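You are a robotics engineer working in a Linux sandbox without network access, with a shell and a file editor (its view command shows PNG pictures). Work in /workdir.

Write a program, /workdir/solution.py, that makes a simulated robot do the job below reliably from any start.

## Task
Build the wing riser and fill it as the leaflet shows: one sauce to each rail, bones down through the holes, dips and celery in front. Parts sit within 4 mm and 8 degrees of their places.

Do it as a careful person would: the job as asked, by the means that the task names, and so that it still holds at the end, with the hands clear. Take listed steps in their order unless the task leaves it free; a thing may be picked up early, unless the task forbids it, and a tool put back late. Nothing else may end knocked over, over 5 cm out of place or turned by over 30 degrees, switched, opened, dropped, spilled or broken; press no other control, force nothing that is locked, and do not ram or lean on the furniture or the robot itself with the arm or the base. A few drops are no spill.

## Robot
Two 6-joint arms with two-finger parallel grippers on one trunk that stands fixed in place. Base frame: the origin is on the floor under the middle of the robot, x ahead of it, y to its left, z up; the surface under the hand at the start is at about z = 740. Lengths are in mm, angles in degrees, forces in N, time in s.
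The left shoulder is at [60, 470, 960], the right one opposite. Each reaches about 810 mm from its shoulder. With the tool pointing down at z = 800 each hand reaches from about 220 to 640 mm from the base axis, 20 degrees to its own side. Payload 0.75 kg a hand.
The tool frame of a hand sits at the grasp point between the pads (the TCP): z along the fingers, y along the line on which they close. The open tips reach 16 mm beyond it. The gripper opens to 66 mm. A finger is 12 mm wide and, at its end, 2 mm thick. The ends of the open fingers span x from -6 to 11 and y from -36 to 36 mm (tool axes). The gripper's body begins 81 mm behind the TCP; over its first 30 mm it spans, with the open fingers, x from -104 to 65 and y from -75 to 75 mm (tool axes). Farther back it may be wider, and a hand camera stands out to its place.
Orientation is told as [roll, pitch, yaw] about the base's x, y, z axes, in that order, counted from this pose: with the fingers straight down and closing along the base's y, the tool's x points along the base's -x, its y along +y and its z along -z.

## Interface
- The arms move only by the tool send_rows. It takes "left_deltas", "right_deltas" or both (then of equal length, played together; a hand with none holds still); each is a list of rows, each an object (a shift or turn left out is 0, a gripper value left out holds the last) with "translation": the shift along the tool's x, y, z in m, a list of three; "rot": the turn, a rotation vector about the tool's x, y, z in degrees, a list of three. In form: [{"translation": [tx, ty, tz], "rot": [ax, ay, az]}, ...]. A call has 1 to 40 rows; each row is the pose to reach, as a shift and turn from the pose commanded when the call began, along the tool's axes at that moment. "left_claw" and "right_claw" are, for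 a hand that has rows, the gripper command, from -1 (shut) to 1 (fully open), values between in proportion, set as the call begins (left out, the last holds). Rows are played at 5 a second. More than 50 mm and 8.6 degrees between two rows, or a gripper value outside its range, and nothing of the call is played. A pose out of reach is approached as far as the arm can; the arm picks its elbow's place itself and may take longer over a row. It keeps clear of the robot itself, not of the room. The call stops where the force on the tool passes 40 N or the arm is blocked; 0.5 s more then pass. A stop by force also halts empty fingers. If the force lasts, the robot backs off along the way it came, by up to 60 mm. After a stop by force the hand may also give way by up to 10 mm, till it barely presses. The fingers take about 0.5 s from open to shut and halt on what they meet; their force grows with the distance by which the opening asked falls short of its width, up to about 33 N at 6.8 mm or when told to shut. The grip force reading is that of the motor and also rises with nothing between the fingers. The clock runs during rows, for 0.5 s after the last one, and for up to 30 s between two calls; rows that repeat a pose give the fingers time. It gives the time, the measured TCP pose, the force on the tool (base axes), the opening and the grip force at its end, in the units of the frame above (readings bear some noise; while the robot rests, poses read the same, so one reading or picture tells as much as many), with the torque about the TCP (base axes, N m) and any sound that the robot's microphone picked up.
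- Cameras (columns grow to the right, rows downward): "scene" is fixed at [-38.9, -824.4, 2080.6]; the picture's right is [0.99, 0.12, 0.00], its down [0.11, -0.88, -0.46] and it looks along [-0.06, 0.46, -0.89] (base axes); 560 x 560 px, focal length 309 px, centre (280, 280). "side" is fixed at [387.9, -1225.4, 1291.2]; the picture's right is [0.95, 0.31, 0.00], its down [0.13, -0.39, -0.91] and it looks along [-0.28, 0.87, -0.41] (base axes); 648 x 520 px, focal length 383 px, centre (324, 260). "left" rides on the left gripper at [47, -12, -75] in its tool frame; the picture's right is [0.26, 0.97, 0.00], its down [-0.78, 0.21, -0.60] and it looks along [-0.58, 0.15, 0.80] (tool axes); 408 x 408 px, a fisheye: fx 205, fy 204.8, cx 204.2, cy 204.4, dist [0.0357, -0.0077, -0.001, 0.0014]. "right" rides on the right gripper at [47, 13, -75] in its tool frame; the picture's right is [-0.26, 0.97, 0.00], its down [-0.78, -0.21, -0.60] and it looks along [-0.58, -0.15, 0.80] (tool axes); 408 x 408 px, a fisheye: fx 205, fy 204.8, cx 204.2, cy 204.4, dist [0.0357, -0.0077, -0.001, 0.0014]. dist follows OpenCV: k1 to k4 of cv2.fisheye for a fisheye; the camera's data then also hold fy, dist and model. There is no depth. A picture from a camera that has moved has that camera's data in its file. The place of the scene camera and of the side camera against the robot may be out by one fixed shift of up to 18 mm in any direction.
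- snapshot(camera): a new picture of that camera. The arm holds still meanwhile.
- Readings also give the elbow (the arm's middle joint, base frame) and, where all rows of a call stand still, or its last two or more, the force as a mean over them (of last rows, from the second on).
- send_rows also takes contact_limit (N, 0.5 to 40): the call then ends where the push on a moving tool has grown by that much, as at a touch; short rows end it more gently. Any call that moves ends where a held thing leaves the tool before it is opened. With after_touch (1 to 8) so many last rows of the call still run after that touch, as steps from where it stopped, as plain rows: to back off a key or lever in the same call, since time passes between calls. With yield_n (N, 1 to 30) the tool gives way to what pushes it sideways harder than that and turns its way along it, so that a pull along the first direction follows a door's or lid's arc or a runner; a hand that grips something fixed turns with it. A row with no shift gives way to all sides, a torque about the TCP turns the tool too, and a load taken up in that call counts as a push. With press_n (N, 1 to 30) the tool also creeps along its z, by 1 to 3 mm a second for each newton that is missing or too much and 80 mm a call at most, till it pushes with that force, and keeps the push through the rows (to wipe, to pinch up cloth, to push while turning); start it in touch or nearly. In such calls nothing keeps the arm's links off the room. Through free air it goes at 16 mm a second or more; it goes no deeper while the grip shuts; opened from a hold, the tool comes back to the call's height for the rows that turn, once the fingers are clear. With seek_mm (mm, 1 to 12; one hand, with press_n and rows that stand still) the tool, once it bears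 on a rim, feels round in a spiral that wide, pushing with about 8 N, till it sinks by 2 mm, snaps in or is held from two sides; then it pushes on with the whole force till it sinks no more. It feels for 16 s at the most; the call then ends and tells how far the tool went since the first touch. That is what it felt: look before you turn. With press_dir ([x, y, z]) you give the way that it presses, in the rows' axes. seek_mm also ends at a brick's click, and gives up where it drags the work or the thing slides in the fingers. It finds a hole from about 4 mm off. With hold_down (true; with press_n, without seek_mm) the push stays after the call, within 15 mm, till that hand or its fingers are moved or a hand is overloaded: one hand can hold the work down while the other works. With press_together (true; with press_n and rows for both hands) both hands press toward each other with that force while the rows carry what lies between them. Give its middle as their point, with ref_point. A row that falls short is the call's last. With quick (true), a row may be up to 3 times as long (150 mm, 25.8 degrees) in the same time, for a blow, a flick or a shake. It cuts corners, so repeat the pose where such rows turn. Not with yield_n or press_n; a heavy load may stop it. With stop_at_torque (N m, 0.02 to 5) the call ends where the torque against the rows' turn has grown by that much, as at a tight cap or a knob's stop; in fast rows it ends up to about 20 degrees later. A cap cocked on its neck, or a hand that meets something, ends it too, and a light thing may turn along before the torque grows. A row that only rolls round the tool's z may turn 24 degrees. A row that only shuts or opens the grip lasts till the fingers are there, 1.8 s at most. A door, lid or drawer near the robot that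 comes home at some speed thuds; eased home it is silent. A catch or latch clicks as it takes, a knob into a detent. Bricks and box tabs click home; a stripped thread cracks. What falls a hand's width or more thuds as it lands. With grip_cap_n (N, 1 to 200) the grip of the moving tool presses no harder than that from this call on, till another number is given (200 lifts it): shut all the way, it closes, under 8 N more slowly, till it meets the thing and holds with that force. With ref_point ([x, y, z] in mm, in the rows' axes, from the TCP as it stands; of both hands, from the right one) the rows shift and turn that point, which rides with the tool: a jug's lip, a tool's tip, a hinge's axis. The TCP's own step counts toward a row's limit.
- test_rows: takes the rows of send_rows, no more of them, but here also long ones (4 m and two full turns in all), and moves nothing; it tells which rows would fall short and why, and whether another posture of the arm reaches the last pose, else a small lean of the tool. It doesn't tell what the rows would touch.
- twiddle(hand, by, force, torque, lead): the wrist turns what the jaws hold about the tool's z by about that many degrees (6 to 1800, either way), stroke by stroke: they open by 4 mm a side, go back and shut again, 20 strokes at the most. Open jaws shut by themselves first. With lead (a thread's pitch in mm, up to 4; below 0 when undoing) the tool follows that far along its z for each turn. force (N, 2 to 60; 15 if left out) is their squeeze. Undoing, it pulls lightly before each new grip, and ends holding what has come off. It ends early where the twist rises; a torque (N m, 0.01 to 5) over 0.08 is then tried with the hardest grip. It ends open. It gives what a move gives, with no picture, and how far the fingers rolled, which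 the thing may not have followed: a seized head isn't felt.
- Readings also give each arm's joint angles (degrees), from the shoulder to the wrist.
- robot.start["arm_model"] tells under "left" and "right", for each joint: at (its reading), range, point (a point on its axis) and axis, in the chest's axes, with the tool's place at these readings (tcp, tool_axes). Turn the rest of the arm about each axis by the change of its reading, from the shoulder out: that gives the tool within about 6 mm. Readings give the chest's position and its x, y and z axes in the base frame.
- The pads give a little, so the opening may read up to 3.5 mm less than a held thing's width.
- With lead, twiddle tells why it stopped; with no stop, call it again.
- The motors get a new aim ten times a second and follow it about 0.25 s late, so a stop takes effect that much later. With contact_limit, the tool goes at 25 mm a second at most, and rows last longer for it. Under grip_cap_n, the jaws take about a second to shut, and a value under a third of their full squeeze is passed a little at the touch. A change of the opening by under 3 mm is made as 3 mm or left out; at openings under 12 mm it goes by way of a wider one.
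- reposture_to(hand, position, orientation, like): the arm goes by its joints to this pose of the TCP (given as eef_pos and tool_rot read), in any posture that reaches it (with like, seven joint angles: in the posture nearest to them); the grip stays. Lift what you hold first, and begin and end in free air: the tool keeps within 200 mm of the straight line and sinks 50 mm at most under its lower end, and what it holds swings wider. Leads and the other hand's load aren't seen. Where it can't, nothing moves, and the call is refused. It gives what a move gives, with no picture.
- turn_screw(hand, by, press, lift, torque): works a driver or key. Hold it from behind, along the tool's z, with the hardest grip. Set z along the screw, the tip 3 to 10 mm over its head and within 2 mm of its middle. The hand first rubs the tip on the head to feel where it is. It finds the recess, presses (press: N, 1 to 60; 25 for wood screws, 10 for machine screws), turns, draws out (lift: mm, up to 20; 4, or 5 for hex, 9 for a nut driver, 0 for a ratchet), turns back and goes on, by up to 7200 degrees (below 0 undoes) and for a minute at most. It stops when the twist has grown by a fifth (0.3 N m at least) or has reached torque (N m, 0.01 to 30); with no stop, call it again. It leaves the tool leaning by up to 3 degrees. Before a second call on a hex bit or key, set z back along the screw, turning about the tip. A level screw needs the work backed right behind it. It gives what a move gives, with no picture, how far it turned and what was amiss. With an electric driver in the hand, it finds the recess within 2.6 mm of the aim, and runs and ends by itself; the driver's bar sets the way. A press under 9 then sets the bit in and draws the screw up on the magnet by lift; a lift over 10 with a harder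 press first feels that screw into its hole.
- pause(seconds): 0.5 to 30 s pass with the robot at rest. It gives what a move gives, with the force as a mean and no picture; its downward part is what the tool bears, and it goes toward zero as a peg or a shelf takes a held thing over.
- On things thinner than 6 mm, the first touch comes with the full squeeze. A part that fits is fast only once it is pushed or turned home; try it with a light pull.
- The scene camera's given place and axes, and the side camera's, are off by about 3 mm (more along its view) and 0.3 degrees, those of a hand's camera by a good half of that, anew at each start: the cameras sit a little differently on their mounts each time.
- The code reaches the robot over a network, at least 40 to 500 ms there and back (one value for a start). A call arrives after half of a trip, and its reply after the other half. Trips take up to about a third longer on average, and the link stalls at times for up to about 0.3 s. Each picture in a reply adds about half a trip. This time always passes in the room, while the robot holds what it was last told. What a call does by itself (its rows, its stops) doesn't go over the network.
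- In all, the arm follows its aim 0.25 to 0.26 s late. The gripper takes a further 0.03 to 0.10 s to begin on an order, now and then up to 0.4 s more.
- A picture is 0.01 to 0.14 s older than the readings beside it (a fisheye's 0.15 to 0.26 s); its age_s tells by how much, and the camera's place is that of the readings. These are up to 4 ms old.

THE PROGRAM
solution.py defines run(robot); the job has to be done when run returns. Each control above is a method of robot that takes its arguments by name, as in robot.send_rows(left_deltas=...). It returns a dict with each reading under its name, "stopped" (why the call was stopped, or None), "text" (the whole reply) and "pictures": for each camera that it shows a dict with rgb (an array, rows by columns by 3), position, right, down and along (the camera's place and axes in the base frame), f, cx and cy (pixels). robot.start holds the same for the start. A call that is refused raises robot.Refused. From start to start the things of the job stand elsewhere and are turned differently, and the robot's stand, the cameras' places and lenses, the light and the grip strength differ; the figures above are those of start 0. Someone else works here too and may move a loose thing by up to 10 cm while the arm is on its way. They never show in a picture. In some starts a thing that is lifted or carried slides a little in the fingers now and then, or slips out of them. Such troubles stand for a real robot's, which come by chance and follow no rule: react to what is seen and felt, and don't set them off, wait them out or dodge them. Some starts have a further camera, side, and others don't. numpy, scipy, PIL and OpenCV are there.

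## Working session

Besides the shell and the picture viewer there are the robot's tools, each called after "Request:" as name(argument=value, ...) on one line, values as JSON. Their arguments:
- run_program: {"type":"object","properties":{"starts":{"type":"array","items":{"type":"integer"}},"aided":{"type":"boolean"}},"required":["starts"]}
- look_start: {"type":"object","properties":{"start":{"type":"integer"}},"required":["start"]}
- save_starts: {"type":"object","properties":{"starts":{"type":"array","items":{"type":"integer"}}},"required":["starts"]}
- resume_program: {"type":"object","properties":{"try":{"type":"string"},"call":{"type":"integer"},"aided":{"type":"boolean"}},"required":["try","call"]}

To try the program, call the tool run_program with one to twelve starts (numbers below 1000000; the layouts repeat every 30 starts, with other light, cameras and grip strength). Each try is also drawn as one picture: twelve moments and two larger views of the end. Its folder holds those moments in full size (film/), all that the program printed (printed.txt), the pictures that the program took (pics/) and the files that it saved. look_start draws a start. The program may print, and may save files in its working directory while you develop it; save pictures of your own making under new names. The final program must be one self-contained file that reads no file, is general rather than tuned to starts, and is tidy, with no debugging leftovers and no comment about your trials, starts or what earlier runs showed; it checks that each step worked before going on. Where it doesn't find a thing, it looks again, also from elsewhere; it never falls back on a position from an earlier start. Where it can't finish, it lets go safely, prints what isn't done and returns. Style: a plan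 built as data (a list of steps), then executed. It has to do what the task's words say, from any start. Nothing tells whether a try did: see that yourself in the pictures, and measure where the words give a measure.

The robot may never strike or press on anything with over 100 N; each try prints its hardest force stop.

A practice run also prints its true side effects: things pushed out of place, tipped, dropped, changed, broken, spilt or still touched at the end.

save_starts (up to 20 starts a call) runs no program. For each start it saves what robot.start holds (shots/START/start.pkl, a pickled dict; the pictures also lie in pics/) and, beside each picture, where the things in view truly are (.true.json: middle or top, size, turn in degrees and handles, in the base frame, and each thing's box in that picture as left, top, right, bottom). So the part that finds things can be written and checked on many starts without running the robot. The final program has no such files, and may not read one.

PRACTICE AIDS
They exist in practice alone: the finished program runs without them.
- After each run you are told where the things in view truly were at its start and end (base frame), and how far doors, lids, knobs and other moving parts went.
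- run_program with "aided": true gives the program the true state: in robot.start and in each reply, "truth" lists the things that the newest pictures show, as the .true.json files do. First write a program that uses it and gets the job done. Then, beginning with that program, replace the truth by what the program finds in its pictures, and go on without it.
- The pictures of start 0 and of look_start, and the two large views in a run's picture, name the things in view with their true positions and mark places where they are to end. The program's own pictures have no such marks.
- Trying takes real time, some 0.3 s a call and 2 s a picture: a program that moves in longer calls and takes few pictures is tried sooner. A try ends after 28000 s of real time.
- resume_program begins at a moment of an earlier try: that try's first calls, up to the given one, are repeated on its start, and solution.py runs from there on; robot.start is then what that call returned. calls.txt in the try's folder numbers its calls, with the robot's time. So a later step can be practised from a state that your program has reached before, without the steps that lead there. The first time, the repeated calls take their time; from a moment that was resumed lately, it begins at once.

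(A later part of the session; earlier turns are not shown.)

```bash
cd /workdir; cat src/a_geometry.py src/b_shapes.py
```

```text
"""Build the wing riser and fill it as the leaflet shows.

The hand cameras match models of the parts to their pictures.  One Kalman filter holds
the poses of the parts together with the errors of both arms, so every picture also
calibrates the arm that took it.  Lengths are in mm, angles in degrees.
"""
import functools
import itertools
from collections import namedtuple

import cv2
import numpy as np
from scipy.spatial.transform import Rotation

# ---------------------------------------------------------------- geometry

X, Y, Z = np.eye(3)
RAD = np.pi / 180
TABLE = 740.0


def unit(v):
    v = np.asarray(v, float)
    return v / (np.linalg.norm(v, axis=-1, keepdims=True) + 1e-12)


def skew(v):
    return np.array([[0, -v[2], v[1]], [v[2], 0, -v[0]], [-v[1], v[0], 0]])


def rot(vector):
    """Rotation matrix of a rotation vector."""
    return cv2.Rodrigues(np.asarray(vector, float) * RAD)[0]


def rotvec(matrix):
    return Rotation.from_matrix(matrix).as_rotvec() / RAD


def angle(a, b):
    return np.arccos(np.clip(unit(a) @ unit(b), -1, 1)) / RAD


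def wrap(degrees):
    return (degrees + 180) % 360 - 180


def pose(place=(0, 0, 0), turn=None):
    m = np.eye(4)
    m[:3, 3] = place
    if turn is not None:
        m[:3, :3] = turn if np.ndim(turn) == 2 else rot(turn)
    return m


def inverse(m):
    return pose(-m[:3, :3].T @ m[:3, 3], m[:3, :3].T)


def apply(m, points):
    return np.asarray(points, float) @ m[:3, :3].T + m[:3, 3]


def shifted(m, by):
    return pose(by) @ m


def turned(m, vector, about):
    r = rot(vector)
    return pose(about - r @ about, r) @ m


def small_pose(twist):
    """Pose of a twist: a rotation vector, then a shift."""
    return pose(twist[3:], twist[:3])


def twist_of(m):
    return np.r_[rotvec(m[:3, :3]), m[:3, 3]]


def adjoint(m):
    """Carries a twist given in the frame m over to the frame in which m is given."""
    r = m[:3, :3]
    a = np.zeros((6, 6))
    a[:3, :3] = a[3:, 3:] = r
    a[3:, :3] = skew(m[:3, 3]) @ r * RAD
    return a


def blend(a, b, share):
    return pose(a[:3, 3] + share * (b[:3, 3] - a[:3, 3]),
                rot(share * rotvec(b[:3, :3] @ a[:3, :3].T)) @ a[:3, :3])


def frame(z_axis, y_hint, place=(0, 0, 0)):
    z = unit(z_axis)
    x = unit(np.cross(y_hint, z))
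    return pose(place, np.c_[x, np.cross(z, x), z])


def heading(degrees):
    return np.array([np.cos(degrees * RAD), np.sin(degrees * RAD), 0])


def bearing(v):
    return np.arctan2(v[1], v[0]) / RAD


# ---------------------------------------------------------------- kinematics

FINGERS_DOWN = np.diag([-1.0, 1, -1])
UPPER_ARM, UPPER_ARM_BEND, FOREARM, HAND = 305.85, 11.23, 300.0, 199.75
SIDE = {"left": -1, "right": 1}
OTHER = {"left": "right", "right": "left"}


def shoulder(hand):
    return np.array([60, -470.0 * SIDE[hand], 960])


def forward(hand, q):
    """The tool's pose, and each joint's axis and a point on it."""
    s = SIDE[hand]
    waist = rot(Z * s * q[0])
    forearm = waist @ rot(Y * (q[1] + q[2]))
    rolled = forearm @ rot(Z * s * q[3])
    tool = rolled @ rot(Y * q[4]) @ rot(Z * s * q[5])
    root = shoulder(hand)
    elbow = root + waist @ rot(Y * (q[1] + UPPER_ARM_BEND))[:, 2] * UPPER_ARM
    wrist = elbow + forearm[:, 2] * FOREARM
    axes = np.array([s * Z, waist[:, 1], waist[:, 1], s * forearm[:, 2], rolled[:, 1], s * tool[:, 2]])
    points = np.array([root, root, elbow, wrist, wrist, wrist])
    return pose(wrist + tool[:, 2] * HAND, tool), axes, points


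def solve(hand, tools):
    """Joint angles for tool poses (..., 4, 4), with the wrist bent forward; NaN where out of reach."""
    s = SIDE[hand]
    w = tools[..., :3, 3] - tools[..., :3, 2] * HAND - shoulder(hand)
    d = np.linalg.norm(w, axis=-1)
    waist = np.arctan2(w[..., 1], w[..., 0])
    with np.errstate(invalid="ignore"):
        line = np.arccos(w[..., 2] / d)
        upper = line - np.arccos((UPPER_ARM ** 2 + d * d - FOREARM ** 2) / (2 * UPPER_ARM * d))
        fore = line + np.arccos((FOREARM ** 2 + d * d - UPPER_ARM ** 2) / (2 * FOREARM * d))
    cw, sw, cf, sf = np.cos(waist), np.sin(waist), np.cos(fore), np.sin(fore)
    to_forearm = np.stack([np.stack([cf * cw, cf * sw, -sf], -1), np.stack([-sw, cw, 0 * sw], -1),
                           np.stack([sf * cw, sf * sw, cf], -1)], -2)
    m = to_forearm @ tools[..., :3, :3]
    upper = upper - UPPER_ARM_BEND * RAD
    return np.stack([s * waist, upper, fore - upper, s * np.arctan2(m[..., 1, 2], m[..., 0, 2]),
                     np.arccos(np.clip(m[..., 2, 2], -1, 1)), s * np.arctan2(m[..., 2, 1], -m[..., 2, 0])], -1) / RAD


# ---------------------------------------------------------------- the parts' shapes

CUES = ("walnut", "wood", "light", "yellow", "brown", "red", "bone", "green", "pale")
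BOX, BALL, DRUM = range(3)


class Shape:
    """Edge samples for the cameras, and solids for occlusion and clearance.

    A sample is a point with the normals of its two faces and the colour cue of its inside.
    It counts where it lies on the outline; a rim counts whenever its first face is in view.
    """

    def __init__(self, roughness=0.15):
        self.roughness = roughness
        self.samples, self.solids = [], []

    def sample(self, point, first, second, cue, rim=False):
        self.samples.append([*point, *unit(first), *unit(second), CUES.index(cue), rim])

    def line(self, a, b, first, second, cue, rim=False, step=3.0):
        a, b = np.array(a, float), np.array(b, float)
        length = np.linalg.norm(b - a)
        for t in np.linspace(2, length - 2, max(int(length / step), 1)):
            self.sample(a + (b - a) * t / length, first, second, cue, rim)

    def prism(self, outline, u, v, low, high, cue, step=3.0):
        """An anticlockwise outline in the plane of u and v, drawn out along their cross product."""
        w = np.cross(u, v)
        corners = [a * u + b * v for a, b in outline]
        ends = corners[1:] + corners[:1]
        normals = [np.cross(b - a, w) for a, b in zip(corners, ends)]
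        for i, (a, b) in enumerate(zip(corners, ends)):
            self.line(a + low * w, b + low * w, -w, normals[i], cue, step=step)
            self.line(a + high * w, b + high * w, w, normals[i], cue, step=step)
            if np.cross(normals[i - 1], normals[i]) @ w > 0:
                self.line(a + low * w, a + high * w, normals[i - 1], normals[i], cue, step=step)

    def lathe(self, foot, profile, cue, around=24, step=3.0):
        """An upright body of revolution; the profile lists (radius, height) from the bottom up."""
        profile = np.array(profile, float)
        spans = np.diff(profile, axis=0)
        normals = unit(spans[:, ::-1] * [1, -1])
        half = 180 / around
        for a in np.arange(around) * 2 * half:
            def lift(flat, off=0.0):
                return flat[0] * heading(a + off) + flat[1] * Z
            for i, span in enumerate(spans):
                if i and normals[i - 1, 0] * normals[i, 1] > normals[i - 1, 1] * normals[i, 0]:
                    self.sample(foot + lift(profile[i]), lift(normals[i - 1]), lift(normals[i]), cue)
                count = int(round(abs(span[1]) / step))
                for t in (np.arange(count) + 0.5) / max(count, 1):
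                    self.sample(foot + lift(profile[i] + t * span), lift(normals[i], -half), lift(normals[i], half), cue)

    def round_hole(self, centre, radius, count):
        for a in np.arange(count) * 360 / count:
            self.sample(centre + radius * heading(a), Z, -heading(a), "light", rim=True)

    def square_hole(self, x0, x1, y0, y1, z):
        corners = np.array([[x0, y0, z], [x1, y0, z], [x1, y1, z], [x0, y1, z]])
        for a, b in zip(corners, np.roll(corners, -1, 0)):
            self.line(a, b, Z, np.cross(Z, b - a), "light", rim=True, step=4)

    def solid(self, low, high, form=BOX):
        """A box, or the ball or upright drum that fits it."""
        low, high = np.array(low, float), np.array(high, float)
        self.solids.append([*(low + high) / 2, *np.abs(high - low) / 2, form])

    def done(self):
        table, solids = np.array(self.samples).reshape(-1, 11), np.array(self.solids)
        self.points, self.first, self.second = table[:, :3], table[:, 3:6], table[:, 6:9]
        self.cue, self.rim = table[:, 9].astype(int), table[:, 10] > 0
        self.centres, self.halves, self.forms = solids[:, :3], solids[:, 3:6], solids[:, 6]
        self.cloud = self.points[np.unique(np.round(self.points / 5), axis=0, return_index=True)[1]]
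        self.low, self.high = (self.centres - self.halves).min(0), (self.centres + self.halves).max(0)
        self.middle, self.radius = (self.low + self.high) / 2, np.linalg.norm(self.high - self.low) / 2
        return self

    def distance(self, points):
        """How far each point lies outside the solids."""
        nearest = np.full(len(points), np.inf)
        for centre, half, form in zip(self.centres, self.halves, self.forms):
            d = np.abs(points - centre)
            if form == BALL:
                gap = np.linalg.norm(d, axis=1) * (1 - 1 / (np.linalg.norm(d / half, axis=1) + 1e-9))
            else:
                d = d - half if form == BOX else np.c_[np.hypot(d[:, 0], d[:, 1]), d[:, 2]] - half[1:]
                gap = np.linalg.norm(np.maximum(d, 0), axis=1) + np.minimum(d.max(1), 0)
            nearest = np.minimum(nearest, gap)
        return nearest


def rectangle(x, y):
    return [(-x, -y), (x, -y), (x, y), (-x, y)]


# The board's frame lies in the middle of its top, with x to its back.  The other frames lie
# under the middle of the part, but a lollipop's is in its meat, with the bone along -z.
BOARD_THICKNESS = 20.0
RISER_X, GROOVE_Y, GROOVE_DEPTH = 40.0, 98.0, 12.0
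FRONT_X, POCKET_PITCH, POCKET_DEPTH, CELERY_Y = -78.0, 62.0, 5.0, 115.0
STEP_RUN, STEP_TOPS, PEG_HEIGHT = 46.0, (61.6, 81.6, 101.6), 15.4
RAIL_THICKNESS, HOLE_PITCH = 10.0, 58.0
PAN_HEIGHT = 16.0
MEAT_RADIUS, MEAT_SEAT, BONE_END = 17.3, 20.7, 64.3
CUP_RADIUS, CUP_HEIGHT = 24.4, 31.0
TRAY = TABLE + 4


def board_shape():
    s = Shape()
    s.prism(rectangle(120, 135), X, Y, -BOARD_THICKNESS, 0, "walnut", step=4)
    for side in (-1, 1):
        s.square_hole(RISER_X - 69.7, RISER_X + 69.7, side * GROOVE_Y - 5.35, side * GROOVE_Y + 5.35, 0)
        s.square_hole(FRONT_X - 37.2, FRONT_X + 37.2, side * CELERY_Y - 11.65, side * CELERY_Y + 11.65, 0)
    for k in (-1, 0, 1):
        s.round_hole(np.array([FRONT_X, k * POCKET_PITCH, 0]), 22.7, 28)
    s.solid((-120, -135, -BOARD_THICKNESS), (120, 135, 0))
    return s.done()


def side_shape():
    s = Shape()
    low, middle, high = STEP_TOPS
    s.prism([(-69, 0), (69, 0), (69, high), (23, high), (23, middle), (-23, middle), (-23, low), (-69, low)],
            X, Z, -4.5, 4.5, "wood")
    for k, top in enumerate(STEP_TOPS):
        x = (k - 1) * STEP_RUN
        s.solid((x - 23, -4.5, 0), (x + 23, 4.5, top))
        s.solid((x - 4, -4, top), (x + 4, 4, top + PEG_HEIGHT), DRUM)
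        s.lathe(np.array([x, 0, top]), [(4, 2), (4, 12), (2.8, 14.4), (0, 15.4)], "wood", around=12)
    return s.done()


def rail_shape():
    s = Shape()
    s.prism(rectangle(18, 113), X, Y, 0, RAIL_THICKNESS, "wood")
    for k in (-1, 0, 1):
        s.round_hole(np.array([0, k * HOLE_PITCH, RAIL_THICKNESS]), 7.7, 16)
    for k in (-1, 1):
        s.round_hole(np.array([0, k * GROOVE_Y, RAIL_THICKNESS]), 4.75, 12)
    s.solid((-18, -113, 0), (18, 113, RAIL_THICKNESS))
    return s.done()


def pan_shape():
    s = Shape(roughness=0.4)
    for k in (-1, 1):
        s.line((k * 65, -72, 15), (k * 65, 72, 15), Z, k * X, "light", rim=True)
        s.line((-52, k * 85, 15), (52, k * 85, 15), Z, k * Y, "light", rim=True)
        s.solid((k * 63.5 - 1.5, -83, 0), (k * 63.5 + 1.5, 83, PAN_HEIGHT))
        s.solid((-63, k * 83.5 - 1.5, 0), (63, k * 83.5 + 1.5, PAN_HEIGHT))
    s.solid((-63, -83, 0), (63, 83, 1.5))
    return s.done()


def lollipop_shape(colour):
    s = Shape(roughness=0.6)
    s.lathe(np.zeros(3), [(5, -23), (10, -18.5), (13.5, -13.5), (16, -8), (MEAT_RADIUS, 0), (16.4, 6.5), (14, 11.5),
                          (9.5, 16.3), (4.5, 18.4), (0, 18.8)], colour)
    s.lathe(np.zeros(3), [(0, -BONE_END), (4.3, -63.7), (5.3, -60), (5.1, -56), (4.2, -51), (4.3, -25)], "bone", around=16)
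    s.solid((-MEAT_RADIUS, -MEAT_RADIUS, -22), (MEAT_RADIUS, MEAT_RADIUS, 20), BALL)
    s.solid((-4.6, -4.6, -BONE_END), (4.6, 4.6, -18), DRUM)
    return s.done()


def cup_shape(colour):
    s = Shape(roughness=0.3)
    s.lathe(np.zeros(3), [(0, 0), (21, 0), (CUP_RADIUS, CUP_HEIGHT), (0, CUP_HEIGHT)], colour, around=36)
    s.solid((-23.5, -23.5, 0), (23.5, 23.5, CUP_HEIGHT), DRUM)
    return s.done()


def celery_shape():
    s = Shape(roughness=0.4)
    s.prism([(-4.5, 0), (4.5, 0), (9, 5), (9, 10), (-9, 10), (-9, 5)], Y, Z, -33, 33, "green")
    s.solid((-33, -8.5, 0), (33, 8.5, 9.5))
    return s.done()


# The hand in tool axes: sections of a finger (z, then x from and to, then y outward from the pad), and its boxes.
FINGER = np.array([(17, 0, 8, 0, 2.5), (0, -6, 11, 1, 8.5), (-33, -16, 18.5, 5, 21), (-41, -19, 25, 6, 27),
                   (-53, -22, 26, 6, 27), (-81, -17, 19, 6, 27)])
HAND_BOXES = [((-27, -76, -102), (27, 76, -68)), ((25, -26, -98), (68, 26, -74)),
              ((-106, -23, -128), (-25, 23, -80)), ((-38, -38, -235), (38, 38, -102))]
OPEN = 66.0


def finger_section(z):
    return [np.interp(-z, -FINGER[:, 0], column) for column in FINGER[:, 1:].T]


def box_surface(low, high, step):
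    lines = [np.linspace(a, b, int(np.ceil((b - a) / step)) + 1) for a, b in zip(low, high)]
    points = np.stack(np.meshgrid(*lines), -1).reshape(-1, 3)
    return points[((points == low) | (points == high)).any(1)]


def finger_surface(depths, step):
    return np.vstack([box_surface((x0, y0, z), (x1, y1, z), step) for z in depths for x0, x1, y0, y1 in [finger_section(z)]])


FINGER_POINTS = np.vstack([finger_surface(np.arange(17, -20, -4), 5), finger_surface(np.arange(-25, -70, -8), 11)])
BODY_POINTS = np.vstack([box_surface(*box, step) for box, step in zip(HAND_BOXES, (11, 12, 12, 19))])


def hand_points(opening):
    finger = FINGER_POINTS + Y * opening / 2
    return np.vstack([finger, finger * [1, -1, 1], BODY_POINTS])


@functools.lru_cache(None)
def hand_shape(opening):
    s = Shape()
    for box in HAND_BOXES:
        s.solid(*box)
    for side, (near, far) in itertools.product((-1, 1), [(17, 5), (5, -10), (-10, -25), (-25, -38), (-38, -68)]):
        x0, x1, y0, y1 = finger_section((near + 2 * far) / 3)
        s.solid((x0, side * (y0 + opening / 2), far), (x1, side * (y1 + opening / 2), near))
    return s.done()


def forearm_shape():
    s = Shape()
    s.solid((-36, -36, -FOREARM), (36, 36, 0), DRUM)
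    s.done().cloud = box_surface((-28, -28, -FOREARM), (28, 28, 0), 30)
    return s


FOREARM_SHAPE = forearm_shape()
```

```bash
cd /workdir; cat src/c_vision.py src/d_world.py
```

```text
# ---------------------------------------------------------------- pictures

BODY_EDGE = unit([-0.19, 0, -1])


def ramp(value, zero, one):
    return np.clip((value - zero) / (one - zero), 0, 1)


def grey_point(rgb):
    """A camera's colour cast, taken from the grey room."""
    smooth = cv2.GaussianBlur(rgb, (0, 0), 1).astype(np.float32)
    grey = smooth[(rgb.max(2) < 235) & (rgb.min(2) > 80)]
    return np.median(grey / grey[:, 1:2], axis=0)


def colour_cues(rgb, grey):
    """One map for each of CUES: how much a pixel looks like that material."""
    smooth = cv2.GaussianBlur(rgb.astype(np.float32), (0, 0), 0.8)
    burnt = ramp(smooth.min(2, keepdims=True), 235, 252)
    f = np.log(smooth / (grey + (1 - grey) * burnt) + 6).astype(np.float32)
    u, v = f[..., 0] - f[..., 1], f[..., 1] - f[..., 2]
    hue, strength, level = np.arctan2(v, u) / RAD, np.hypot(u, v), f.mean(2)

    def band(a, b, c, d):
        return ramp(hue, a, b) * ramp(hue, d, c)

    maps = {
        "walnut": band(5, 22, 47, 56) * ramp(strength, 0.04, 0.11) * ramp(strength, 0.62, 0.52) * ramp(level, 3.2, 3.6),
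        "wood": band(44, 53, 92, 102) * ramp(strength, 0.15, 0.25) * ramp(strength, 0.85, 0.7),
        "light": level * 2,
        "yellow": band(60, 68, 95, 105) * ramp(strength, 0.35, 0.55),
        "brown": band(-20, 0, 30, 40) * ramp(strength, 0.1, 0.2) * ramp(strength, 0.75, 0.6),
        "red": band(-15, -3, 28, 36) * ramp(strength, 0.4, 0.62),
        "bone": band(36, 48, 92, 108) * ramp(strength, 0.06, 0.14) * ramp(strength, 0.55, 0.4) * ramp(level, 3.9, 4.4),
        "green": band(92, 101, 150, 170) * ramp(strength, 0.1, 0.22),
        "pale": band(55, 72, 115, 135) * ramp(strength, 0.02, 0.06) * ramp(strength, 0.25, 0.18) * ramp(level, 4.3, 4.7),
    }
    return np.stack([maps[name] for name in CUES]).astype(np.float32)


class Picture:
    """A hand camera's picture, with its fisheye lens and a mask for the hand's own fingers."""

    def __init__(self, data, grey, mount, width):
        self.rgb = data["rgb"]
        self.focal = np.array([data["f"], data.get("fy", data["f"])])
        self.centre = np.array([data["cx"], data["cy"]])
        self.dist = np.asarray(data["dist"], float)
        self.colour = cv2.GaussianBlur(self.rgb.astype(np.float32), (0, 0), 0.6)
        self.cues = colour_cues(self.rgb, grey)
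        self.clear = self.clear_of_hand(inverse(mount), width)

    def project(self, points):
        off = np.hypot(points[..., 0], points[..., 1]) + 1e-9
        theta = np.minimum(np.arctan2(off, points[..., 2]), 1.7)
        bent = theta * np.polyval([*self.dist[::-1], 1], theta ** 2)
        return points[..., :2] * (bent / off)[..., None] * self.focal + self.centre

    def rays(self, pixels):
        flat = (np.asarray(pixels, float) - self.centre) / self.focal
        theta = bent = np.linalg.norm(flat, axis=-1, keepdims=True) + 1e-9
        for _ in range(5):
            theta = bent / np.polyval([*self.dist[::-1], 1], theta ** 2)
        return np.concatenate([flat / bent * np.sin(theta), np.cos(theta)], -1)

    def clear_of_hand(self, to_camera, width):
        mask = np.zeros(self.rgb.shape[:2], np.uint8)
        cv2.circle(mask, tuple(np.round(self.centre).astype(int).tolist()), int(1.13 * self.focal[0]), 1, -1)
        for side, depths in itertools.product((-1, 1), [(17, 0, -16, -33), (-33, -41, -53, -81)]):
            finger = (finger_surface(depths, 8) + Y * width / 2) * [1, side, 1]
            pixels = np.round(self.project(apply(to_camera, finger))).astype(np.int32)
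            cv2.fillConvexPoly(mask, cv2.convexHull(pixels), 0)
        rows, columns = np.indices(mask.shape)
        mask[self.rays(np.dstack([columns, rows])) @ (to_camera[:3, :3] @ BODY_EDGE) > 0] = 0
        mask[[0, -1]] = mask[:, [0, -1]] = 0
        return cv2.erode(mask, np.ones((5, 5), np.uint8)).astype(np.float32)


def lookup(image, pixels):
    """The image's values at an array of pixels, 0 outside it."""
    flat = np.asarray(pixels, np.float32)
    return cv2.remap(image, flat if flat.ndim == 3 else flat[None], None, cv2.INTER_LINEAR)[slice(None) if flat.ndim == 3 else 0]


def hidden(points, eye, bodies):
    """Which points lie behind one of the bodies, each a shape and its pose."""
    out = np.zeros(len(points), bool)
    for shape, where in bodies:
        back = inverse(where)
        start = apply(back, eye)
        way = apply(back, points) - start
        reach = 1 - 1.0 / np.linalg.norm(way, axis=1)
        nearest = np.clip(((shape.middle - start) * way).sum(1) / (way * way).sum(1), 0, 1)
        near = np.flatnonzero(np.linalg.norm(start + way * nearest[:, None] - shape.middle, axis=1) < shape.radius)
        if not len(near):
            continue
        for centre, half, form in zip(shape.centres, shape.halves, shape.forms):
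            scale = half * {BALL: 0.92, DRUM: [0.7, 0.7, 1], BOX: 1}[form] - 0.3
            o, d = (start - centre) / scale, way[near] / scale + 1e-12
            if form == BALL:
                t = np.clip(-(d @ o) / (d * d).sum(1), 0, reach[near])
                out[near] |= np.linalg.norm(o + d * t[:, None], axis=1) < 1
            else:
                a, b = (-1 - o) / d, (1 - o) / d
                enter, leave = np.minimum(a, b).max(1), np.maximum(a, b).min(1)
                out[near] |= (enter < leave) & (enter < reach[near]) & (leave > 0)
    return out


Match = namedtuple("Match", "twist information seen edges inside misfit")
NO_MATCH = Match(None, None, 0, 0.0, 0.0, 0.0)
SPREAD = np.random.default_rng(0).standard_normal((400, 6))


class Outline:
    """The visible edge samples of a shape at one pose, and the edges that the picture has near them."""

    def __init__(self, picture, shape, in_camera, others, covariance):
        eye = inverse(in_camera)[:3, 3]
        view = unit(eye - shape.points)
        a, b = (shape.first * view).sum(1), (shape.second * view).sum(1)
        index = np.flatnonzero(np.where(shape.rim, a > 0.2, a * b < 0))
        pixels = picture.project(apply(in_camera, shape.points[index]))
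        spaced = np.unique(np.round(pixels / 3.5), axis=0, return_index=True)[1]
        index = index[spaced[lookup(picture.clear, pixels[spaced]) > 0.99]] if len(index) else index
        index = index[~hidden(apply(in_camera, shape.points[index]), np.zeros(3), others + [(shape, in_camera)])]
        self.count = len(index)
        if self.count < 6:
            return
        points, a, b = shape.points[index], a[index, None], b[index, None]
        outward = unit((shape.second[index] * a - shape.first[index] * b) * np.sign(a))
        along = np.cross(outward, view[index])
        self.pixels = picture.project(apply(in_camera, points))
        tangent = unit(picture.project(apply(in_camera, points + 0.05 * along)) - self.pixels)
        self.normal = tangent[:, ::-1] * [1, -1]
        gain = ((picture.project(apply(in_camera, points + 0.05 * outward)) - self.pixels) * self.normal).sum(1) / 0.05
        self.normal *= np.sign(gain)[:, None]
        self.gain = np.abs(gain)
        self.slope = np.c_[np.cross(points, outward) * RAD, outward] * self.gain[:, None]
        self.spread = np.sqrt(np.einsum("ij,jk,ik->i", self.slope, covariance, self.slope))
        self.cue, self.index = shape.cue[index], index
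        self.search(picture, int(np.clip(3 * np.percentile(self.spread, 80) + 3, 4, 45)))

    def search(self, picture, reach):
        steps = np.arange(-reach - 3, reach + 4)
        across = self.pixels[:, None] + self.normal[:, None] * steps[:, None]
        sideways = self.normal[:, None, ::-1] * [1, -1]
        colour = sum(lookup(picture.colour, across + k * sideways) for k in (-1, 0, 1)) / 3
        cue = np.zeros(across.shape[:2], np.float32)
        for k in np.unique(self.cue):
            cue[self.cue == k] = lookup(picture.cues[k], across[self.cue == k])
        clear = lookup(picture.clear, across) > 0.99
        change = np.linalg.norm(colour[:, 2:] - colour[:, :-2], axis=2)
        before, here, after = change[:, 1:-3], change[:, 2:-2], change[:, 3:-1]
        inner, outer = (cue[:, :-6] + cue[:, 1:-5]) / 2, (cue[:, 6:] + cue[:, 5:-1]) / 2
        peak = (here >= before) & (here > after) & clear[:, 1:-5] & clear[:, 5:-1]
        self.strength = peak * ramp(here, 4, 16) * ramp(inner - outer, 0.12, 0.5)
        self.offset = steps[3:-3] + np.clip((before - after) / (2 * (before - 2 * here + after) - 1e-6), -0.5, 0.5)
        self.inner, self.reach = inner, reach

    def scores(self, shifts, blur):
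        """How well the edges agree with each row of predicted shifts."""
        soft = np.zeros_like(self.strength)
        size = int(2.5 * blur) + 1
        padded = np.pad(self.strength, ((0, 0), (size, size)))
        for k in range(-size, size + 1):
            soft = np.maximum(soft, padded[:, size + k:padded.shape[1] - size + k] * np.exp(-0.5 * (k / blur) ** 2))
        column = np.clip(np.round(shifts).astype(int) + self.reach, 0, 2 * self.reach)
        return soft[np.arange(self.count), column].sum(-1)

    def refine(self, twist, prior, stiffness, noise, widths):
        """Robust least squares against a prior twist; gives the twist, its information and each sample's share."""
        rows = np.arange(self.count)
        for width in widths:
            shift = self.slope @ twist
            share = self.strength / (1 + ((self.offset - shift[:, None]) / (width * noise[:, None])) ** 2) ** 2
            best = share.argmax(1)
            share, target = share[rows, best], self.offset[rows, best]
            weighted = self.slope * (share / (max(width / 2, 1) * noise) ** 2)[:, None]
            information = weighted.T @ self.slope
            twist = np.linalg.solve(information + stiffness, weighted.T @ target + stiffness @ prior)
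        return twist, information, share


def match(picture, shape, in_camera, others, covariance):
    """Fit a shape to a picture; the covariance and the twist found are in the shape's frame."""
    stiffness = np.linalg.inv(covariance)
    total, spread = np.zeros(6), covariance
    for _ in range(4):
        outline = Outline(picture, shape, in_camera @ small_pose(total), others, spread)
        if outline.count < 6:
            return NO_MATCH
        noise = np.hypot(0.6, shape.roughness * outline.gain)
        width = np.percentile(outline.spread, 70)
        starts = [np.zeros(6)]
        if width > 1.5:
            tries = SPREAD @ np.linalg.cholesky(spread).T
            score = outline.scores(tries @ outline.slope.T, max(1.2, width / 3)) - (SPREAD ** 2).sum(1)
            starts += list(tries[np.argsort(-score)[:4]])
        widths = np.geomspace(max(width, 3), 2, 8)
        fits = [outline.refine(start, -total, stiffness, noise, widths) for start in starts]
        step, information, share = max(fits, key=lambda f: f[2].sum() - 0.5 * (total + f[0]) @ stiffness @ (total + f[0]))
        total = twist_of(small_pose(total) @ small_pose(step))
        shift = outline.slope @ step
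        if np.abs(shift).max() < 2.5:
            break
        spread = 6 * np.linalg.inv(information + 5 * stiffness)
    column = np.clip(np.round(shift).astype(int) + outline.reach, 0, 2 * outline.reach)
    coloured = outline.cue != CUES.index("light")
    inside = outline.inner[np.arange(outline.count), column][coloured]
    return Match(total, information, outline.count, float((share > 0.25).mean()),
                 float(inside.mean()) if len(inside) else 1.0, float(total @ stiffness @ total))


# ---------------------------------------------------------------- the filter

# An arm's errors: joint offsets, sag under its weight, the camera's mount, the stand, and play in the joints.
OFFSET, SAG, MOUNT, STAND, PLAY = slice(0, 6), slice(6, 10), slice(10, 16), slice(16, 22), slice(22, 28)
ARM_SPREAD = np.r_[1.0, 1.0, 1.0, 3.5, 3.5, 3.5, [1.2] * 4, [0.2] * 3, 1.3, 1.3, 2.5, 0.4, 0.4, 0.1, [2.5] * 3,
                   0.07, 0.09, 0.11, 0.25, 0.2, 0.2]
PICTURE_FLOOR = np.diag([0.08] * 6) ** 2


def spread_of(*sigmas):
    return np.diag(np.square(sigmas, dtype=float))


class Thing:
    """A part, with its pose in the frame of its parent: the room (None), a hand, or another part."""

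    def __init__(self, kind, shape, states, colour=None):
        self.kind, self.shape, self.states, self.colour = kind, shape, states, colour
        self.parent, self.local = None, np.eye(4)
        self.placed = False

    def __str__(self):
        return f"{self.colour} {self.kind}" if self.colour else self.kind


class World:
    """An extended Kalman filter over the errors of both arms and the poses of the parts."""

    def __init__(self, mounts, joints):
        self.mounts, self.joints = mounts, dict(joints)
        self.errors = {hand: np.zeros(len(ARM_SPREAD)) for hand in SIDE}
        self.states = {hand: np.arange(len(ARM_SPREAD)) + k * len(ARM_SPREAD) for k, hand in enumerate(SIDE)}
        self.covariance = spread_of(*ARM_SPREAD, *ARM_SPREAD)
        self.things, self.widths = [], dict.fromkeys(SIDE, OPEN)

    # ------------------------------------------------------------ arms

    @staticmethod
    def bending(hand, q):
        """How far each unit of sag turns each joint."""
        tool, axes, points = forward(hand, q)
        masses = [(apply(tool, -110 * Z), 1.0, 4), (points[3], 0.5, 2), (points[2], 1.0, 1)]
        table = np.zeros((6, 4))
        for joint, scale in zip(range(1, 5), (1000, 400, 90, 90)):
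            moment = sum(mass * (at - points[joint]) for at, mass, last in masses if joint <= last)
            table[joint, joint - 1] = (moment[1] * -axes[joint, 0] + moment[0] * axes[joint, 1]) / scale
        return table

    def stand(self, hand):
        root = pose(shoulder(hand))
        return root @ small_pose(self.errors[hand][STAND]) @ inverse(root)

    def joint_error(self, hand, q):
        e = self.errors[hand]
        return e[OFFSET] + e[PLAY] + self.bending(hand, q) @ e[SAG]

    def tool(self, hand, q=None):
        """Where the tool truly is at these joint readings."""
        q = self.joints[hand] if q is None else q
        return self.stand(hand) @ forward(hand, q + self.joint_error(hand, q))[0]

    def readings_for(self, hand, tool):
        """The joint readings at which the tool truly is at this pose; NaN out of reach."""
        true = solve(hand, inverse(self.stand(hand)) @ tool)
        if np.isnan(true).any():
            return true
        return true - self.joint_error(hand, true - self.joint_error(hand, true))

    def mount(self, hand):
        return self.mounts[hand] @ small_pose(self.errors[hand][MOUNT])

    def camera(self, hand):
        return self.tool(hand) @ self.mount(hand)

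    def moved(self, hand, q, shaken=False):
        """Take new joint readings; the play is drawn anew as far as the joints have turned."""
        kept = np.exp(-np.abs(q - self.joints[hand]).sum() / 25 - 2 * shaken) * 0.97
        play = self.states[hand][PLAY]
        self.errors[hand][PLAY] *= kept
        self.covariance[play] *= kept
        self.covariance[:, play] *= kept
        self.covariance[play, play] += (1 - kept ** 2) * ARM_SPREAD[PLAY] ** 2
        self.joints[hand] = q

    # ------------------------------------------------------------ poses and their slopes

    def where(self, node):
        if node is None:
            return np.eye(4)
        return self.tool(node) if node in SIDE else self.where(node.parent) @ node.local

    def slope(self, node):
        """How the node's pose, as a twist in the base frame, changes with the filter's states."""
        if node is None:
            return np.zeros((6, len(self.covariance)))
        if node not in SIDE:
            slope = self.slope(node.parent)
            slope[:, node.states] = adjoint(self.where(node))
            return slope
        q, states, slope = self.joints[node], self.states[node], self.slope(None)
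        _, axes, points = forward(node, q + self.joint_error(node, q))
        joints = np.vstack([axes.T, np.cross(points, axes).T * RAD])
        slope[:, states[OFFSET]] = slope[:, states[PLAY]] = joints
        slope[:, states[SAG]] = joints @ self.bending(node, q)
        slope[:, states[STAND]] = adjoint(pose(shoulder(node)))
        return slope

    def camera_slope(self, hand):
        slope = self.slope(hand)
        slope[:, self.states[hand][MOUNT]] = adjoint(self.camera(hand))
        return slope

    def doubt(self, node, against, at):
        """The covariance of the node's pose against another's, as a twist in the frame `at`."""
        slope = adjoint(inverse(at)) @ (self.slope(node) - self.slope(against))
        return slope @ self.covariance @ slope.T

    # ------------------------------------------------------------ things

    def add(self, kind, shape, colour=None):
        count = len(self.covariance)
        self.covariance = np.pad(self.covariance, (0, 6))
        thing = Thing(kind, shape, np.arange(count, count + 6), colour)
        self.things.append(thing)
        return thing

    def put(self, thing, parent, local, spread):
        """Forget what was known of the thing, and start from this pose."""
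        thing.parent, thing.local = parent, local
        self.covariance[thing.states] = self.covariance[:, thing.states] = 0
        self.loosen(thing, spread)

    def loosen(self, thing, spread):
        self.covariance[np.ix_(thing.states, thing.states)] += spread

    def attach(self, thing, parent):
        """Let the thing ride on another parent from where it is."""
        where = self.where(thing)
        change = np.eye(len(self.covariance))
        change[thing.states] = adjoint(inverse(where)) @ (self.slope(thing) - self.slope(parent))
        self.covariance = change @ self.covariance @ change.T
        thing.parent, thing.local = parent, inverse(self.where(parent)) @ where

    def forearm(self, hand, q=None):
        _, axes, points = forward(hand, self.joints[hand] if q is None else q)
        return frame(SIDE[hand] * axes[3], axes[1], points[3])

    def bodies(self, hand, without=()):
        """The shapes and poses of all that is about a hand, with the other arm."""
        other = OTHER[hand]
        return ([(thing.shape, self.where(thing)) for thing in self.things if thing not in without]
                + [(hand_shape(round(self.widths[other])), self.tool(other)), (FOREARM_SHAPE, self.forearm(other))])

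    def held(self, hand):
        return next((thing for thing in self.things if thing.parent == hand), None)

    # ------------------------------------------------------------ measurements

    def correct(self, slope, information, pull, shrink=True):
        """Take in a measurement of slope @ states, given in information form."""
        shared = self.covariance @ slope.T
        gain = shared @ np.linalg.inv(np.eye(len(pull)) + information @ slope @ shared)
        step = gain @ pull
        for hand in SIDE:
            self.errors[hand] += step[self.states[hand]]
        for thing in self.things:
            thing.local = thing.local @ small_pose(step[thing.states])
        if shrink:
            self.covariance -= gain @ information @ shared.T
            self.covariance = (self.covariance + self.covariance.T) / 2

    def pin(self, thing, against, local, sigmas):
        """Take in that the thing has this pose in another's frame, within these sigmas of its own twist."""
        where = self.where(thing)
        slope = adjoint(inverse(where)) @ (self.slope(thing) - self.slope(against))
        information = np.diag(1 / np.square(sigmas, dtype=float))
        self.correct(slope, information, information @ twist_of(inverse(where) @ self.where(against) @ local))

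    def compare(self, hand, picture, thing, extra=0.0):
        """Match the thing to the picture without taking the result in."""
        camera, where = self.camera(hand), self.where(thing)
        slope = adjoint(inverse(where)) @ (self.slope(thing) - self.camera_slope(hand))
        spread = slope @ self.covariance @ slope.T + PICTURE_FLOOR + extra
        others = [(shape, inverse(camera) @ at) for shape, at in self.bodies(hand, [thing])]
        return match(picture, thing.shape, inverse(camera) @ where, others, spread), slope, spread

    def observe(self, hand, picture, thing, edges=0.45, inside=0.55):
        """Match the thing to the picture and take the result in, if it fits; gives the match and whether it did."""
        for again in (True, True, False):
            found, slope, spread = self.compare(hand, picture, thing)
            if found.seen < 12 or found.edges < edges or found.inside < inside or found.misfit > 45:
                return found, False
            pull = (found.information + np.linalg.inv(spread)) @ found.twist
            damping = np.linalg.inv(np.eye(6) + found.information @ PICTURE_FLOOR)
            far = again and (np.abs(found.twist[:3]).max() > 3 or np.abs(found.twist[3:]).max() > 12)
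            self.correct(slope, damping @ found.information, damping @ pull, shrink=not far)
            if not far:
                return found, True
```

```bash
cd /workdir; cat src/e_kinds.py src/f_planner.py
```

```text
# ---------------------------------------------------------------- how each kind of part is handled

Grip = namedtuple("Grip", "pose width cost")


def grips(point, closing, width, leans, cost=0.0, down=-Z, depth=6.0, lean_cost=0.3):
    """Grips that close along one line and lean about it; the point lies `depth` beyond the TCP."""
    for lean, flip in itertools.product(leans, (1, -1)):
        along = rot(unit(closing) * lean) @ down
        yield Grip(frame(along, flip * np.asarray(closing), np.asarray(point) - depth * along), width,
                   cost + lean_cost * (lean / 60) ** 2)


def pan_grips():
    for y in (-30, -15, 0, 15, 30):
        yield from grips((-62.5, y, 8), X, 3, range(-60, 61, 10), cost=(y / 40) ** 2, depth=11)


def side_grips():
    spots = [(x, STEP_TOPS[int((x + 69) // STEP_RUN)] - 20) for x in (-54, -36, -10, 10, 36, 54)]
    for x, z in spots + [(-50, 25), (50, 30), (50, 55)]:
        yield from grips((x, 0, z), Y, 9, range(-180, 180, 12), cost=((x - 8) / 90) ** 2, lean_cost=0.05)


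def rail_grips():
    for y, slant in itertools.product(range(-75, 76, 25), (0, 16, -16, 26, -26)):
        closing = rot(Y * slant) @ X
        yield from grips((0, y, 5), closing, 36 + abs(slant) / 15, range(-70, 71, 10), down=rot(Y * slant) @ -Z,
                         cost=(y / 80) ** 2 + (slant != 0) * (1.5 + (abs(slant) - 16) / 10), depth=8)


def lollipop_grips():
    yield from grips((0, 0, 0), Y, 2 * MEAT_RADIUS, range(30, 131, 6), lean_cost=0)
    yield from grips((0, 0, -50), Y, 9, range(60, 151, 10), cost=0.2, depth=10, lean_cost=0)


def cup_grips():
    yield from grips((0, 0, 24), Y, 2 * CUP_RADIUS, range(0, 71, 7), lean_cost=0.6, depth=4)


def celery_grips():
    for x in (-22, -11, 0, 11, 22):
        yield from grips((x, 0, 7), Y, 18, range(-96, 97, 12), cost=(x / 35) ** 2, depth=12)


# turns: how many turns about z leave it the same; squeeze: grip force; gap: room beside it for each open finger;
# lift: how far it rises to come free; entry: how far over its place it is lined up; drop: how far over it it is let go.
Kind = namedtuple("Kind", "shape grips turns squeeze gap lift entry drop")
KINDS = {
    "pan": Kind(pan_shape, list(pan_grips()), 2, 40, 9, 30, 12, 0),
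    "side": Kind(side_shape, list(side_grips()), 1, 40, 8, 25, GROOVE_DEPTH + 4, 0),
    "rail": Kind(rail_shape, list(rail_grips()), 2, 40, 5, 25, PEG_HEIGHT + 4, 0),
    "lollipop": Kind(lollipop_shape, list(lollipop_grips()), 36, 6, 6, 35, BONE_END - MEAT_SEAT + 5, 0),
    "cup": Kind(cup_shape, list(cup_grips()), 36, 10, 6, 25, POCKET_DEPTH + 5, 0),
    "celery": Kind(celery_shape, list(celery_grips()), 2, 6, 5, 25, POCKET_DEPTH + 6, POCKET_DEPTH),
}


def symmetries(kind):
    count = KINDS[kind].turns
    return np.array([pose(turn=Z * 360 * k / count) for k in range(count)])


def opening_for(kind, width):
    return min(OPEN, width + 2 * KINDS[kind].gap)


# ---------------------------------------------------------------- reach and clearance

BACK_OFF = 45.0
REST = np.array([0, -5, 95, 0, 70, 0.0])
MEETING_PLACES = np.array([(x, y, z) for x in (380, 440) for y in (0, -70, 70) for z in (930, 1000)], float)


def pressure(value, easy, limit):
    """0 up to the easy value, rising to 1 at the limit, infinite beyond it."""
    share = (value - easy) / (limit - easy)
    return np.where(share <= 1, np.maximum(share, 0) ** 2, np.inf)


def strain(world, hand, tools):
    """How hard the arm finds these tool poses."""
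    true = solve(hand, inverse(world.stand(hand)) @ tools)
    q = true - world.errors[hand][OFFSET]
    return (pressure(q[..., 1], 60, 68.5) + pressure(np.minimum(q, true)[..., 2], 45, 25) + pressure(q[..., 2], 140, 160)
            + pressure(np.minimum(q, true)[..., 4], 28, 10) + pressure(q[..., 4], 105, 120)
            + pressure(np.abs(q[..., 3]), 120, 165) + pressure(np.abs(q[..., 5]), 140, 165))


class Scene:
    """What a hand has to keep clear of: bodies, the counter with its trays, and the leaflet behind them."""

    def __init__(self, bodies, back):
        self.bodies = [(shape, inverse(where), apply(where, shape.middle)) for shape, where in bodies]
        self.back = back

    def clearance(self, points, enough=20.0):
        least = min(enough, points[:, 2].min() - TRAY, (self.back + 0.2 * (points[:, 2] - TABLE) - points[:, 0]).min())
        low, high = points.min(0), points.max(0)
        for shape, back, middle in self.bodies:
            if np.linalg.norm(middle - np.clip(middle, low, high)) < shape.radius + least:
                local = apply(back, points)
                room = max(least, 0)
                near = local[((local > shape.low - room) & (local < shape.high + room)).all(1)]
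                if len(near):
                    least = min(least, shape.distance(near).min())
        return least

    def crowding(self, tools, opening):
        """The cost of having the hand at all of these poses; its body needs more room than its fingers."""
        points = hand_points(opening)
        body = points[:, 2] < -35
        fingers = self.clearance(np.vstack([apply(tool, points[~body]) for tool in tools]), 5)
        if fingers < 0.5:
            return np.inf
        rest = self.clearance(np.vstack([apply(tool, points[body]) for tool in tools]), 14)
        return float(pressure(fingers, 5, 0.5) + 2 * pressure(rest, 14, 4))


def backed(tool, by=BACK_OFF):
    return tool @ pose(-Z * by)


class Site:
    """The ways for a hand to hold a part at one pose, and to rise from there with it.

    Reach is judged for all ways at once, clearance only for those that come into question.
    """

    def __init__(self, world, hand, thing, where, rise, scene, choice=None):
        self.hand, self.kind, self.rise = hand, thing.kind, rise
        self.grips = choice or KINDS[thing.kind].grips
        self.poses = where @ symmetries(thing.kind)
        self.tools = self.poses[:, None] @ np.array([grip.pose for grip in self.grips])
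        self.costs = np.maximum.reduce([strain(world, hand, tools) for tools in
                                        (self.tools, pose(Z * rise) @ self.tools, backed(self.tools))])
        self.checked = np.zeros(self.costs.shape, bool)
        self.scene, self.own = scene, Scene([(thing.shape, where)], np.inf)

    def settle(self, g):
        """Check the most promising way for grip g; tells whether it had been checked already."""
        turn = self.costs[:, g].argmin()
        if self.checked[turn, g]:
            return True
        self.checked[turn, g] = True
        tool, width = self.tools[turn, g], self.grips[g].width
        opening = opening_for(self.kind, width)
        poses = [tool, backed(tool, BACK_OFF / 2), backed(tool)]
        if self.own.clearance(np.vstack([apply(t, hand_points(opening)) for t in poses]), 5) < 0.5:
            self.costs[turn, g] = np.inf
        else:
            self.costs[turn, g] += self.scene.crowding(poses + [shifted(tool, Z * self.rise)], opening)
        return False

    def best(self, g):
        """The part's pose and the tool's for grip g."""
        turn = self.costs[:, g].argmin()
        return self.poses[turn], self.tools[turn, g]

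    def totals(self):
        return self.costs.min(0) + [grip.cost / 2 for grip in self.grips]


def choose_grip(*sites):
    """The cost and the index of the best grip that serves all these sites."""
    while True:
        totals = sum(site.totals() for site in sites)
        g = totals.argmin()
        if np.isinf(totals[g]) or all(site.settle(g) for site in sites):
            return totals[g], g


# ---------------------------------------------------------------- passing a part from hand to hand

def meeting(world, thing, tools, scene):
    """The cost and the part's pose at which both hands, given in the part's frame, meet most easily."""
    left, right = tools["left"], tools["right"]
    across, middle = unit(right[:3, 2] - left[:3, 2]), (left[:3, 3] + right[:3, 3]) / 2
    if thing.kind == "cup":
        turns = [rot(Z * (90 - bearing(across) + yaw)) for yaw in range(-45, 46, 15)]
    else:
        level = frame(across, [0.3, 0.5, 0.8])[:3, [0, 2, 1]].T * [[1], [1], [-1]]
        turns = [rot(Z * yaw) @ rot(Y * pitch) @ level for yaw in (0, -20, 20) for pitch in range(0, 360, 15)]
    poses = np.array([pose(place - turn @ middle, turn) for place in MEETING_PLACES for turn in turns])
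    costs = sum(np.maximum(strain(world, hand, poses @ tool), strain(world, hand, poses @ backed(tool)))
                + 0.2 * (poses @ tool)[:, 2, 2] for hand, tool in tools.items()) + (poses[:, 2, 3] - TABLE) / 1000
    for k in np.argsort(costs)[:12]:
        points = [apply(poses[k] @ t, hand_points(OPEN)) for tool in tools.values() for t in (tool, backed(tool))]
        if np.isfinite(costs[k]) and scene.clearance(np.vstack(points + [apply(poses[k], thing.shape.cloud)]), 25) >= 25:
            return costs[k], poses[k]
    return np.inf, None


def mutual_crowding(kind, first, first_width, second, second_width):
    """The cost of two hands coming to and leaving their grips on the same part."""
    first_open, second_open = opening_for(kind, first_width), opening_for(kind, second_width)
    between = inverse(first) @ second
    points = np.vstack([apply(backed(between, by), hand_points(second_open)) for by in (0, 15, 30)]
                       + [apply(pose(Z * by) @ between, hand_points(second_open)) for by in (15, 30)])
    return float(pressure(hand_shape(round(first_open)).distance(points).min(), 14, 5))


def choose_handover(world, thing, source, target, scene):
    """The cost, a grip for each site, the taker's tool in the part's frame, and where the part changes hands."""
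    turns = symmetries(thing.kind)[::3 if KINDS[thing.kind].turns > 2 else 1]
    giving, taking = (np.array([grip.pose for grip in site.grips]) for site in (source, target))
    taking = turns[:, None] @ taking
    facing = np.einsum("gi,khi->gkh", giving[:, :3, 2], taking[..., :3, 2])
    apart = np.linalg.norm(giving[:, None, None, :3, 3] - taking[..., :3, 3], axis=-1)
    pairs = 0.5 * pressure(facing, -0.7, 0.2) + pressure(apart, 55 * (thing.kind != "cup") + 1e-6, -1) * 2
    checked = {}
    for _ in range(600):
        own = [site.totals() + [grip.cost / 2 for grip in site.grips] for site in (source, target)]
        totals = own[0][:, None, None] + own[1] + pairs
        g, k, h = np.unravel_index(totals.argmin(), totals.shape)
        if np.isinf(totals[g, k, h]):
            break
        if not (source.settle(g) and target.settle(h)):
            continue
        if (g, k, h) in checked:
            return totals[g, k, h], g, h, taking[k, h], checked[g, k, h]
        cost, where = mutual_crowding(thing.kind, giving[g], source.grips[g].width, taking[k, h], target.grips[h].width), None
        if np.isfinite(cost):
            extra, where = meeting(world, thing, {source.hand: giving[g], target.hand: taking[k, h]}, scene)
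            cost += max(extra, 0)
        pairs[g, k, h] += cost
        checked[g, k, h] = where
    return np.inf, None, None, None, None


# ---------------------------------------------------------------- routes

def route_clearance(world, hand, route, scene):
    """By how much a route through these joint readings lacks the clearance that it should have."""
    load, points = world.held(hand), hand_points(world.widths[hand])
    if load:
        points = np.vstack([points, apply(load.local, load.shape.cloud)])
    line = [route[0]]
    for q in route[1:]:
        line += list(np.linspace(line[-1], q, int(np.abs(q - line[-1]) @ LEVERS / 30) + 2)[1:])
    tools = [world.tool(hand, q) for q in line]

    def room(k):
        return scene.clearance(np.vstack([apply(tools[k], points), apply(world.forearm(hand, line[k]), FOREARM_SHAPE.cloud)]), 20)

    wanted = np.minimum.reduce([np.full(len(line), 20.0)] + [
        room(k) - 2 + 0.12 * np.array([np.linalg.norm(tool[:3, 3] - tools[k][:3, 3]) for tool in tools]) for k in (0, -1)])
    lack = 0.0
    for k in range(1, len(line) - 1):
        lack = max(lack, wanted[k] - room(k))
        if lack > 12:
            break
    return lack


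def joint_routes(start, goal):
    up = np.array([0, -1.0, 0, 0, 0, 0])
    yield [start, goal]
    for a, b in [(4, 4), (0, 8), (8, 0), (8, 8), (14, 14), (4, 22), (22, 4), (22, 22), (32, 32)]:
        yield [start, start + a * up, goal + b * up, goal]
    for a in (8, 20):
        drawn = [np.r_[q[0], REST[1:3], q[3:]] for q in (start, goal)]
        yield [start, start + a * up, *drawn, goal + a * up, goal]


def level_routes(world, hand, start, goal):
    """Routes along which the tool turns about the vertical alone, as far as its two ends do."""
    ends = [backed(world.tool(hand, q), HAND) for q in (start, goal)]
    for rise, inward in itertools.product((15, 40, 70, 110, 150), (0, 70, 140)):
        stations = [ends[0], *[shifted(end, Z * rise) for end in ends], ends[1]]
        stations.insert(2, shifted(blend(stations[1], stations[2], 0.5), -X * inward))
        wrists = [blend(a, b, share) for a, b in zip(stations, stations[1:]) for share in (0.25, 0.5, 0.75, 1)]
        route = np.array([start] + [world.readings_for(hand, backed(wrist, -HAND)) for wrist in wrists])
        if np.all((route > COMMAND_LOW) & (route < COMMAND_HIGH)) and np.abs(np.diff(route, axis=0)).max() < 45:
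            yield list(route)


def find_route(world, hand, goal, scene):
    load, start = world.held(hand), world.joints[hand]
    best = (np.inf, None)
    for route in level_routes(world, hand, start, goal) if load and load.kind == "cup" else joint_routes(start, goal):
        best = min(best, (route_clearance(world, hand, route, scene), route[1:]), key=lambda entry: entry[0])
        if best[0] <= 0:
            break
    return best[1] if best[0] < 8 else None
```

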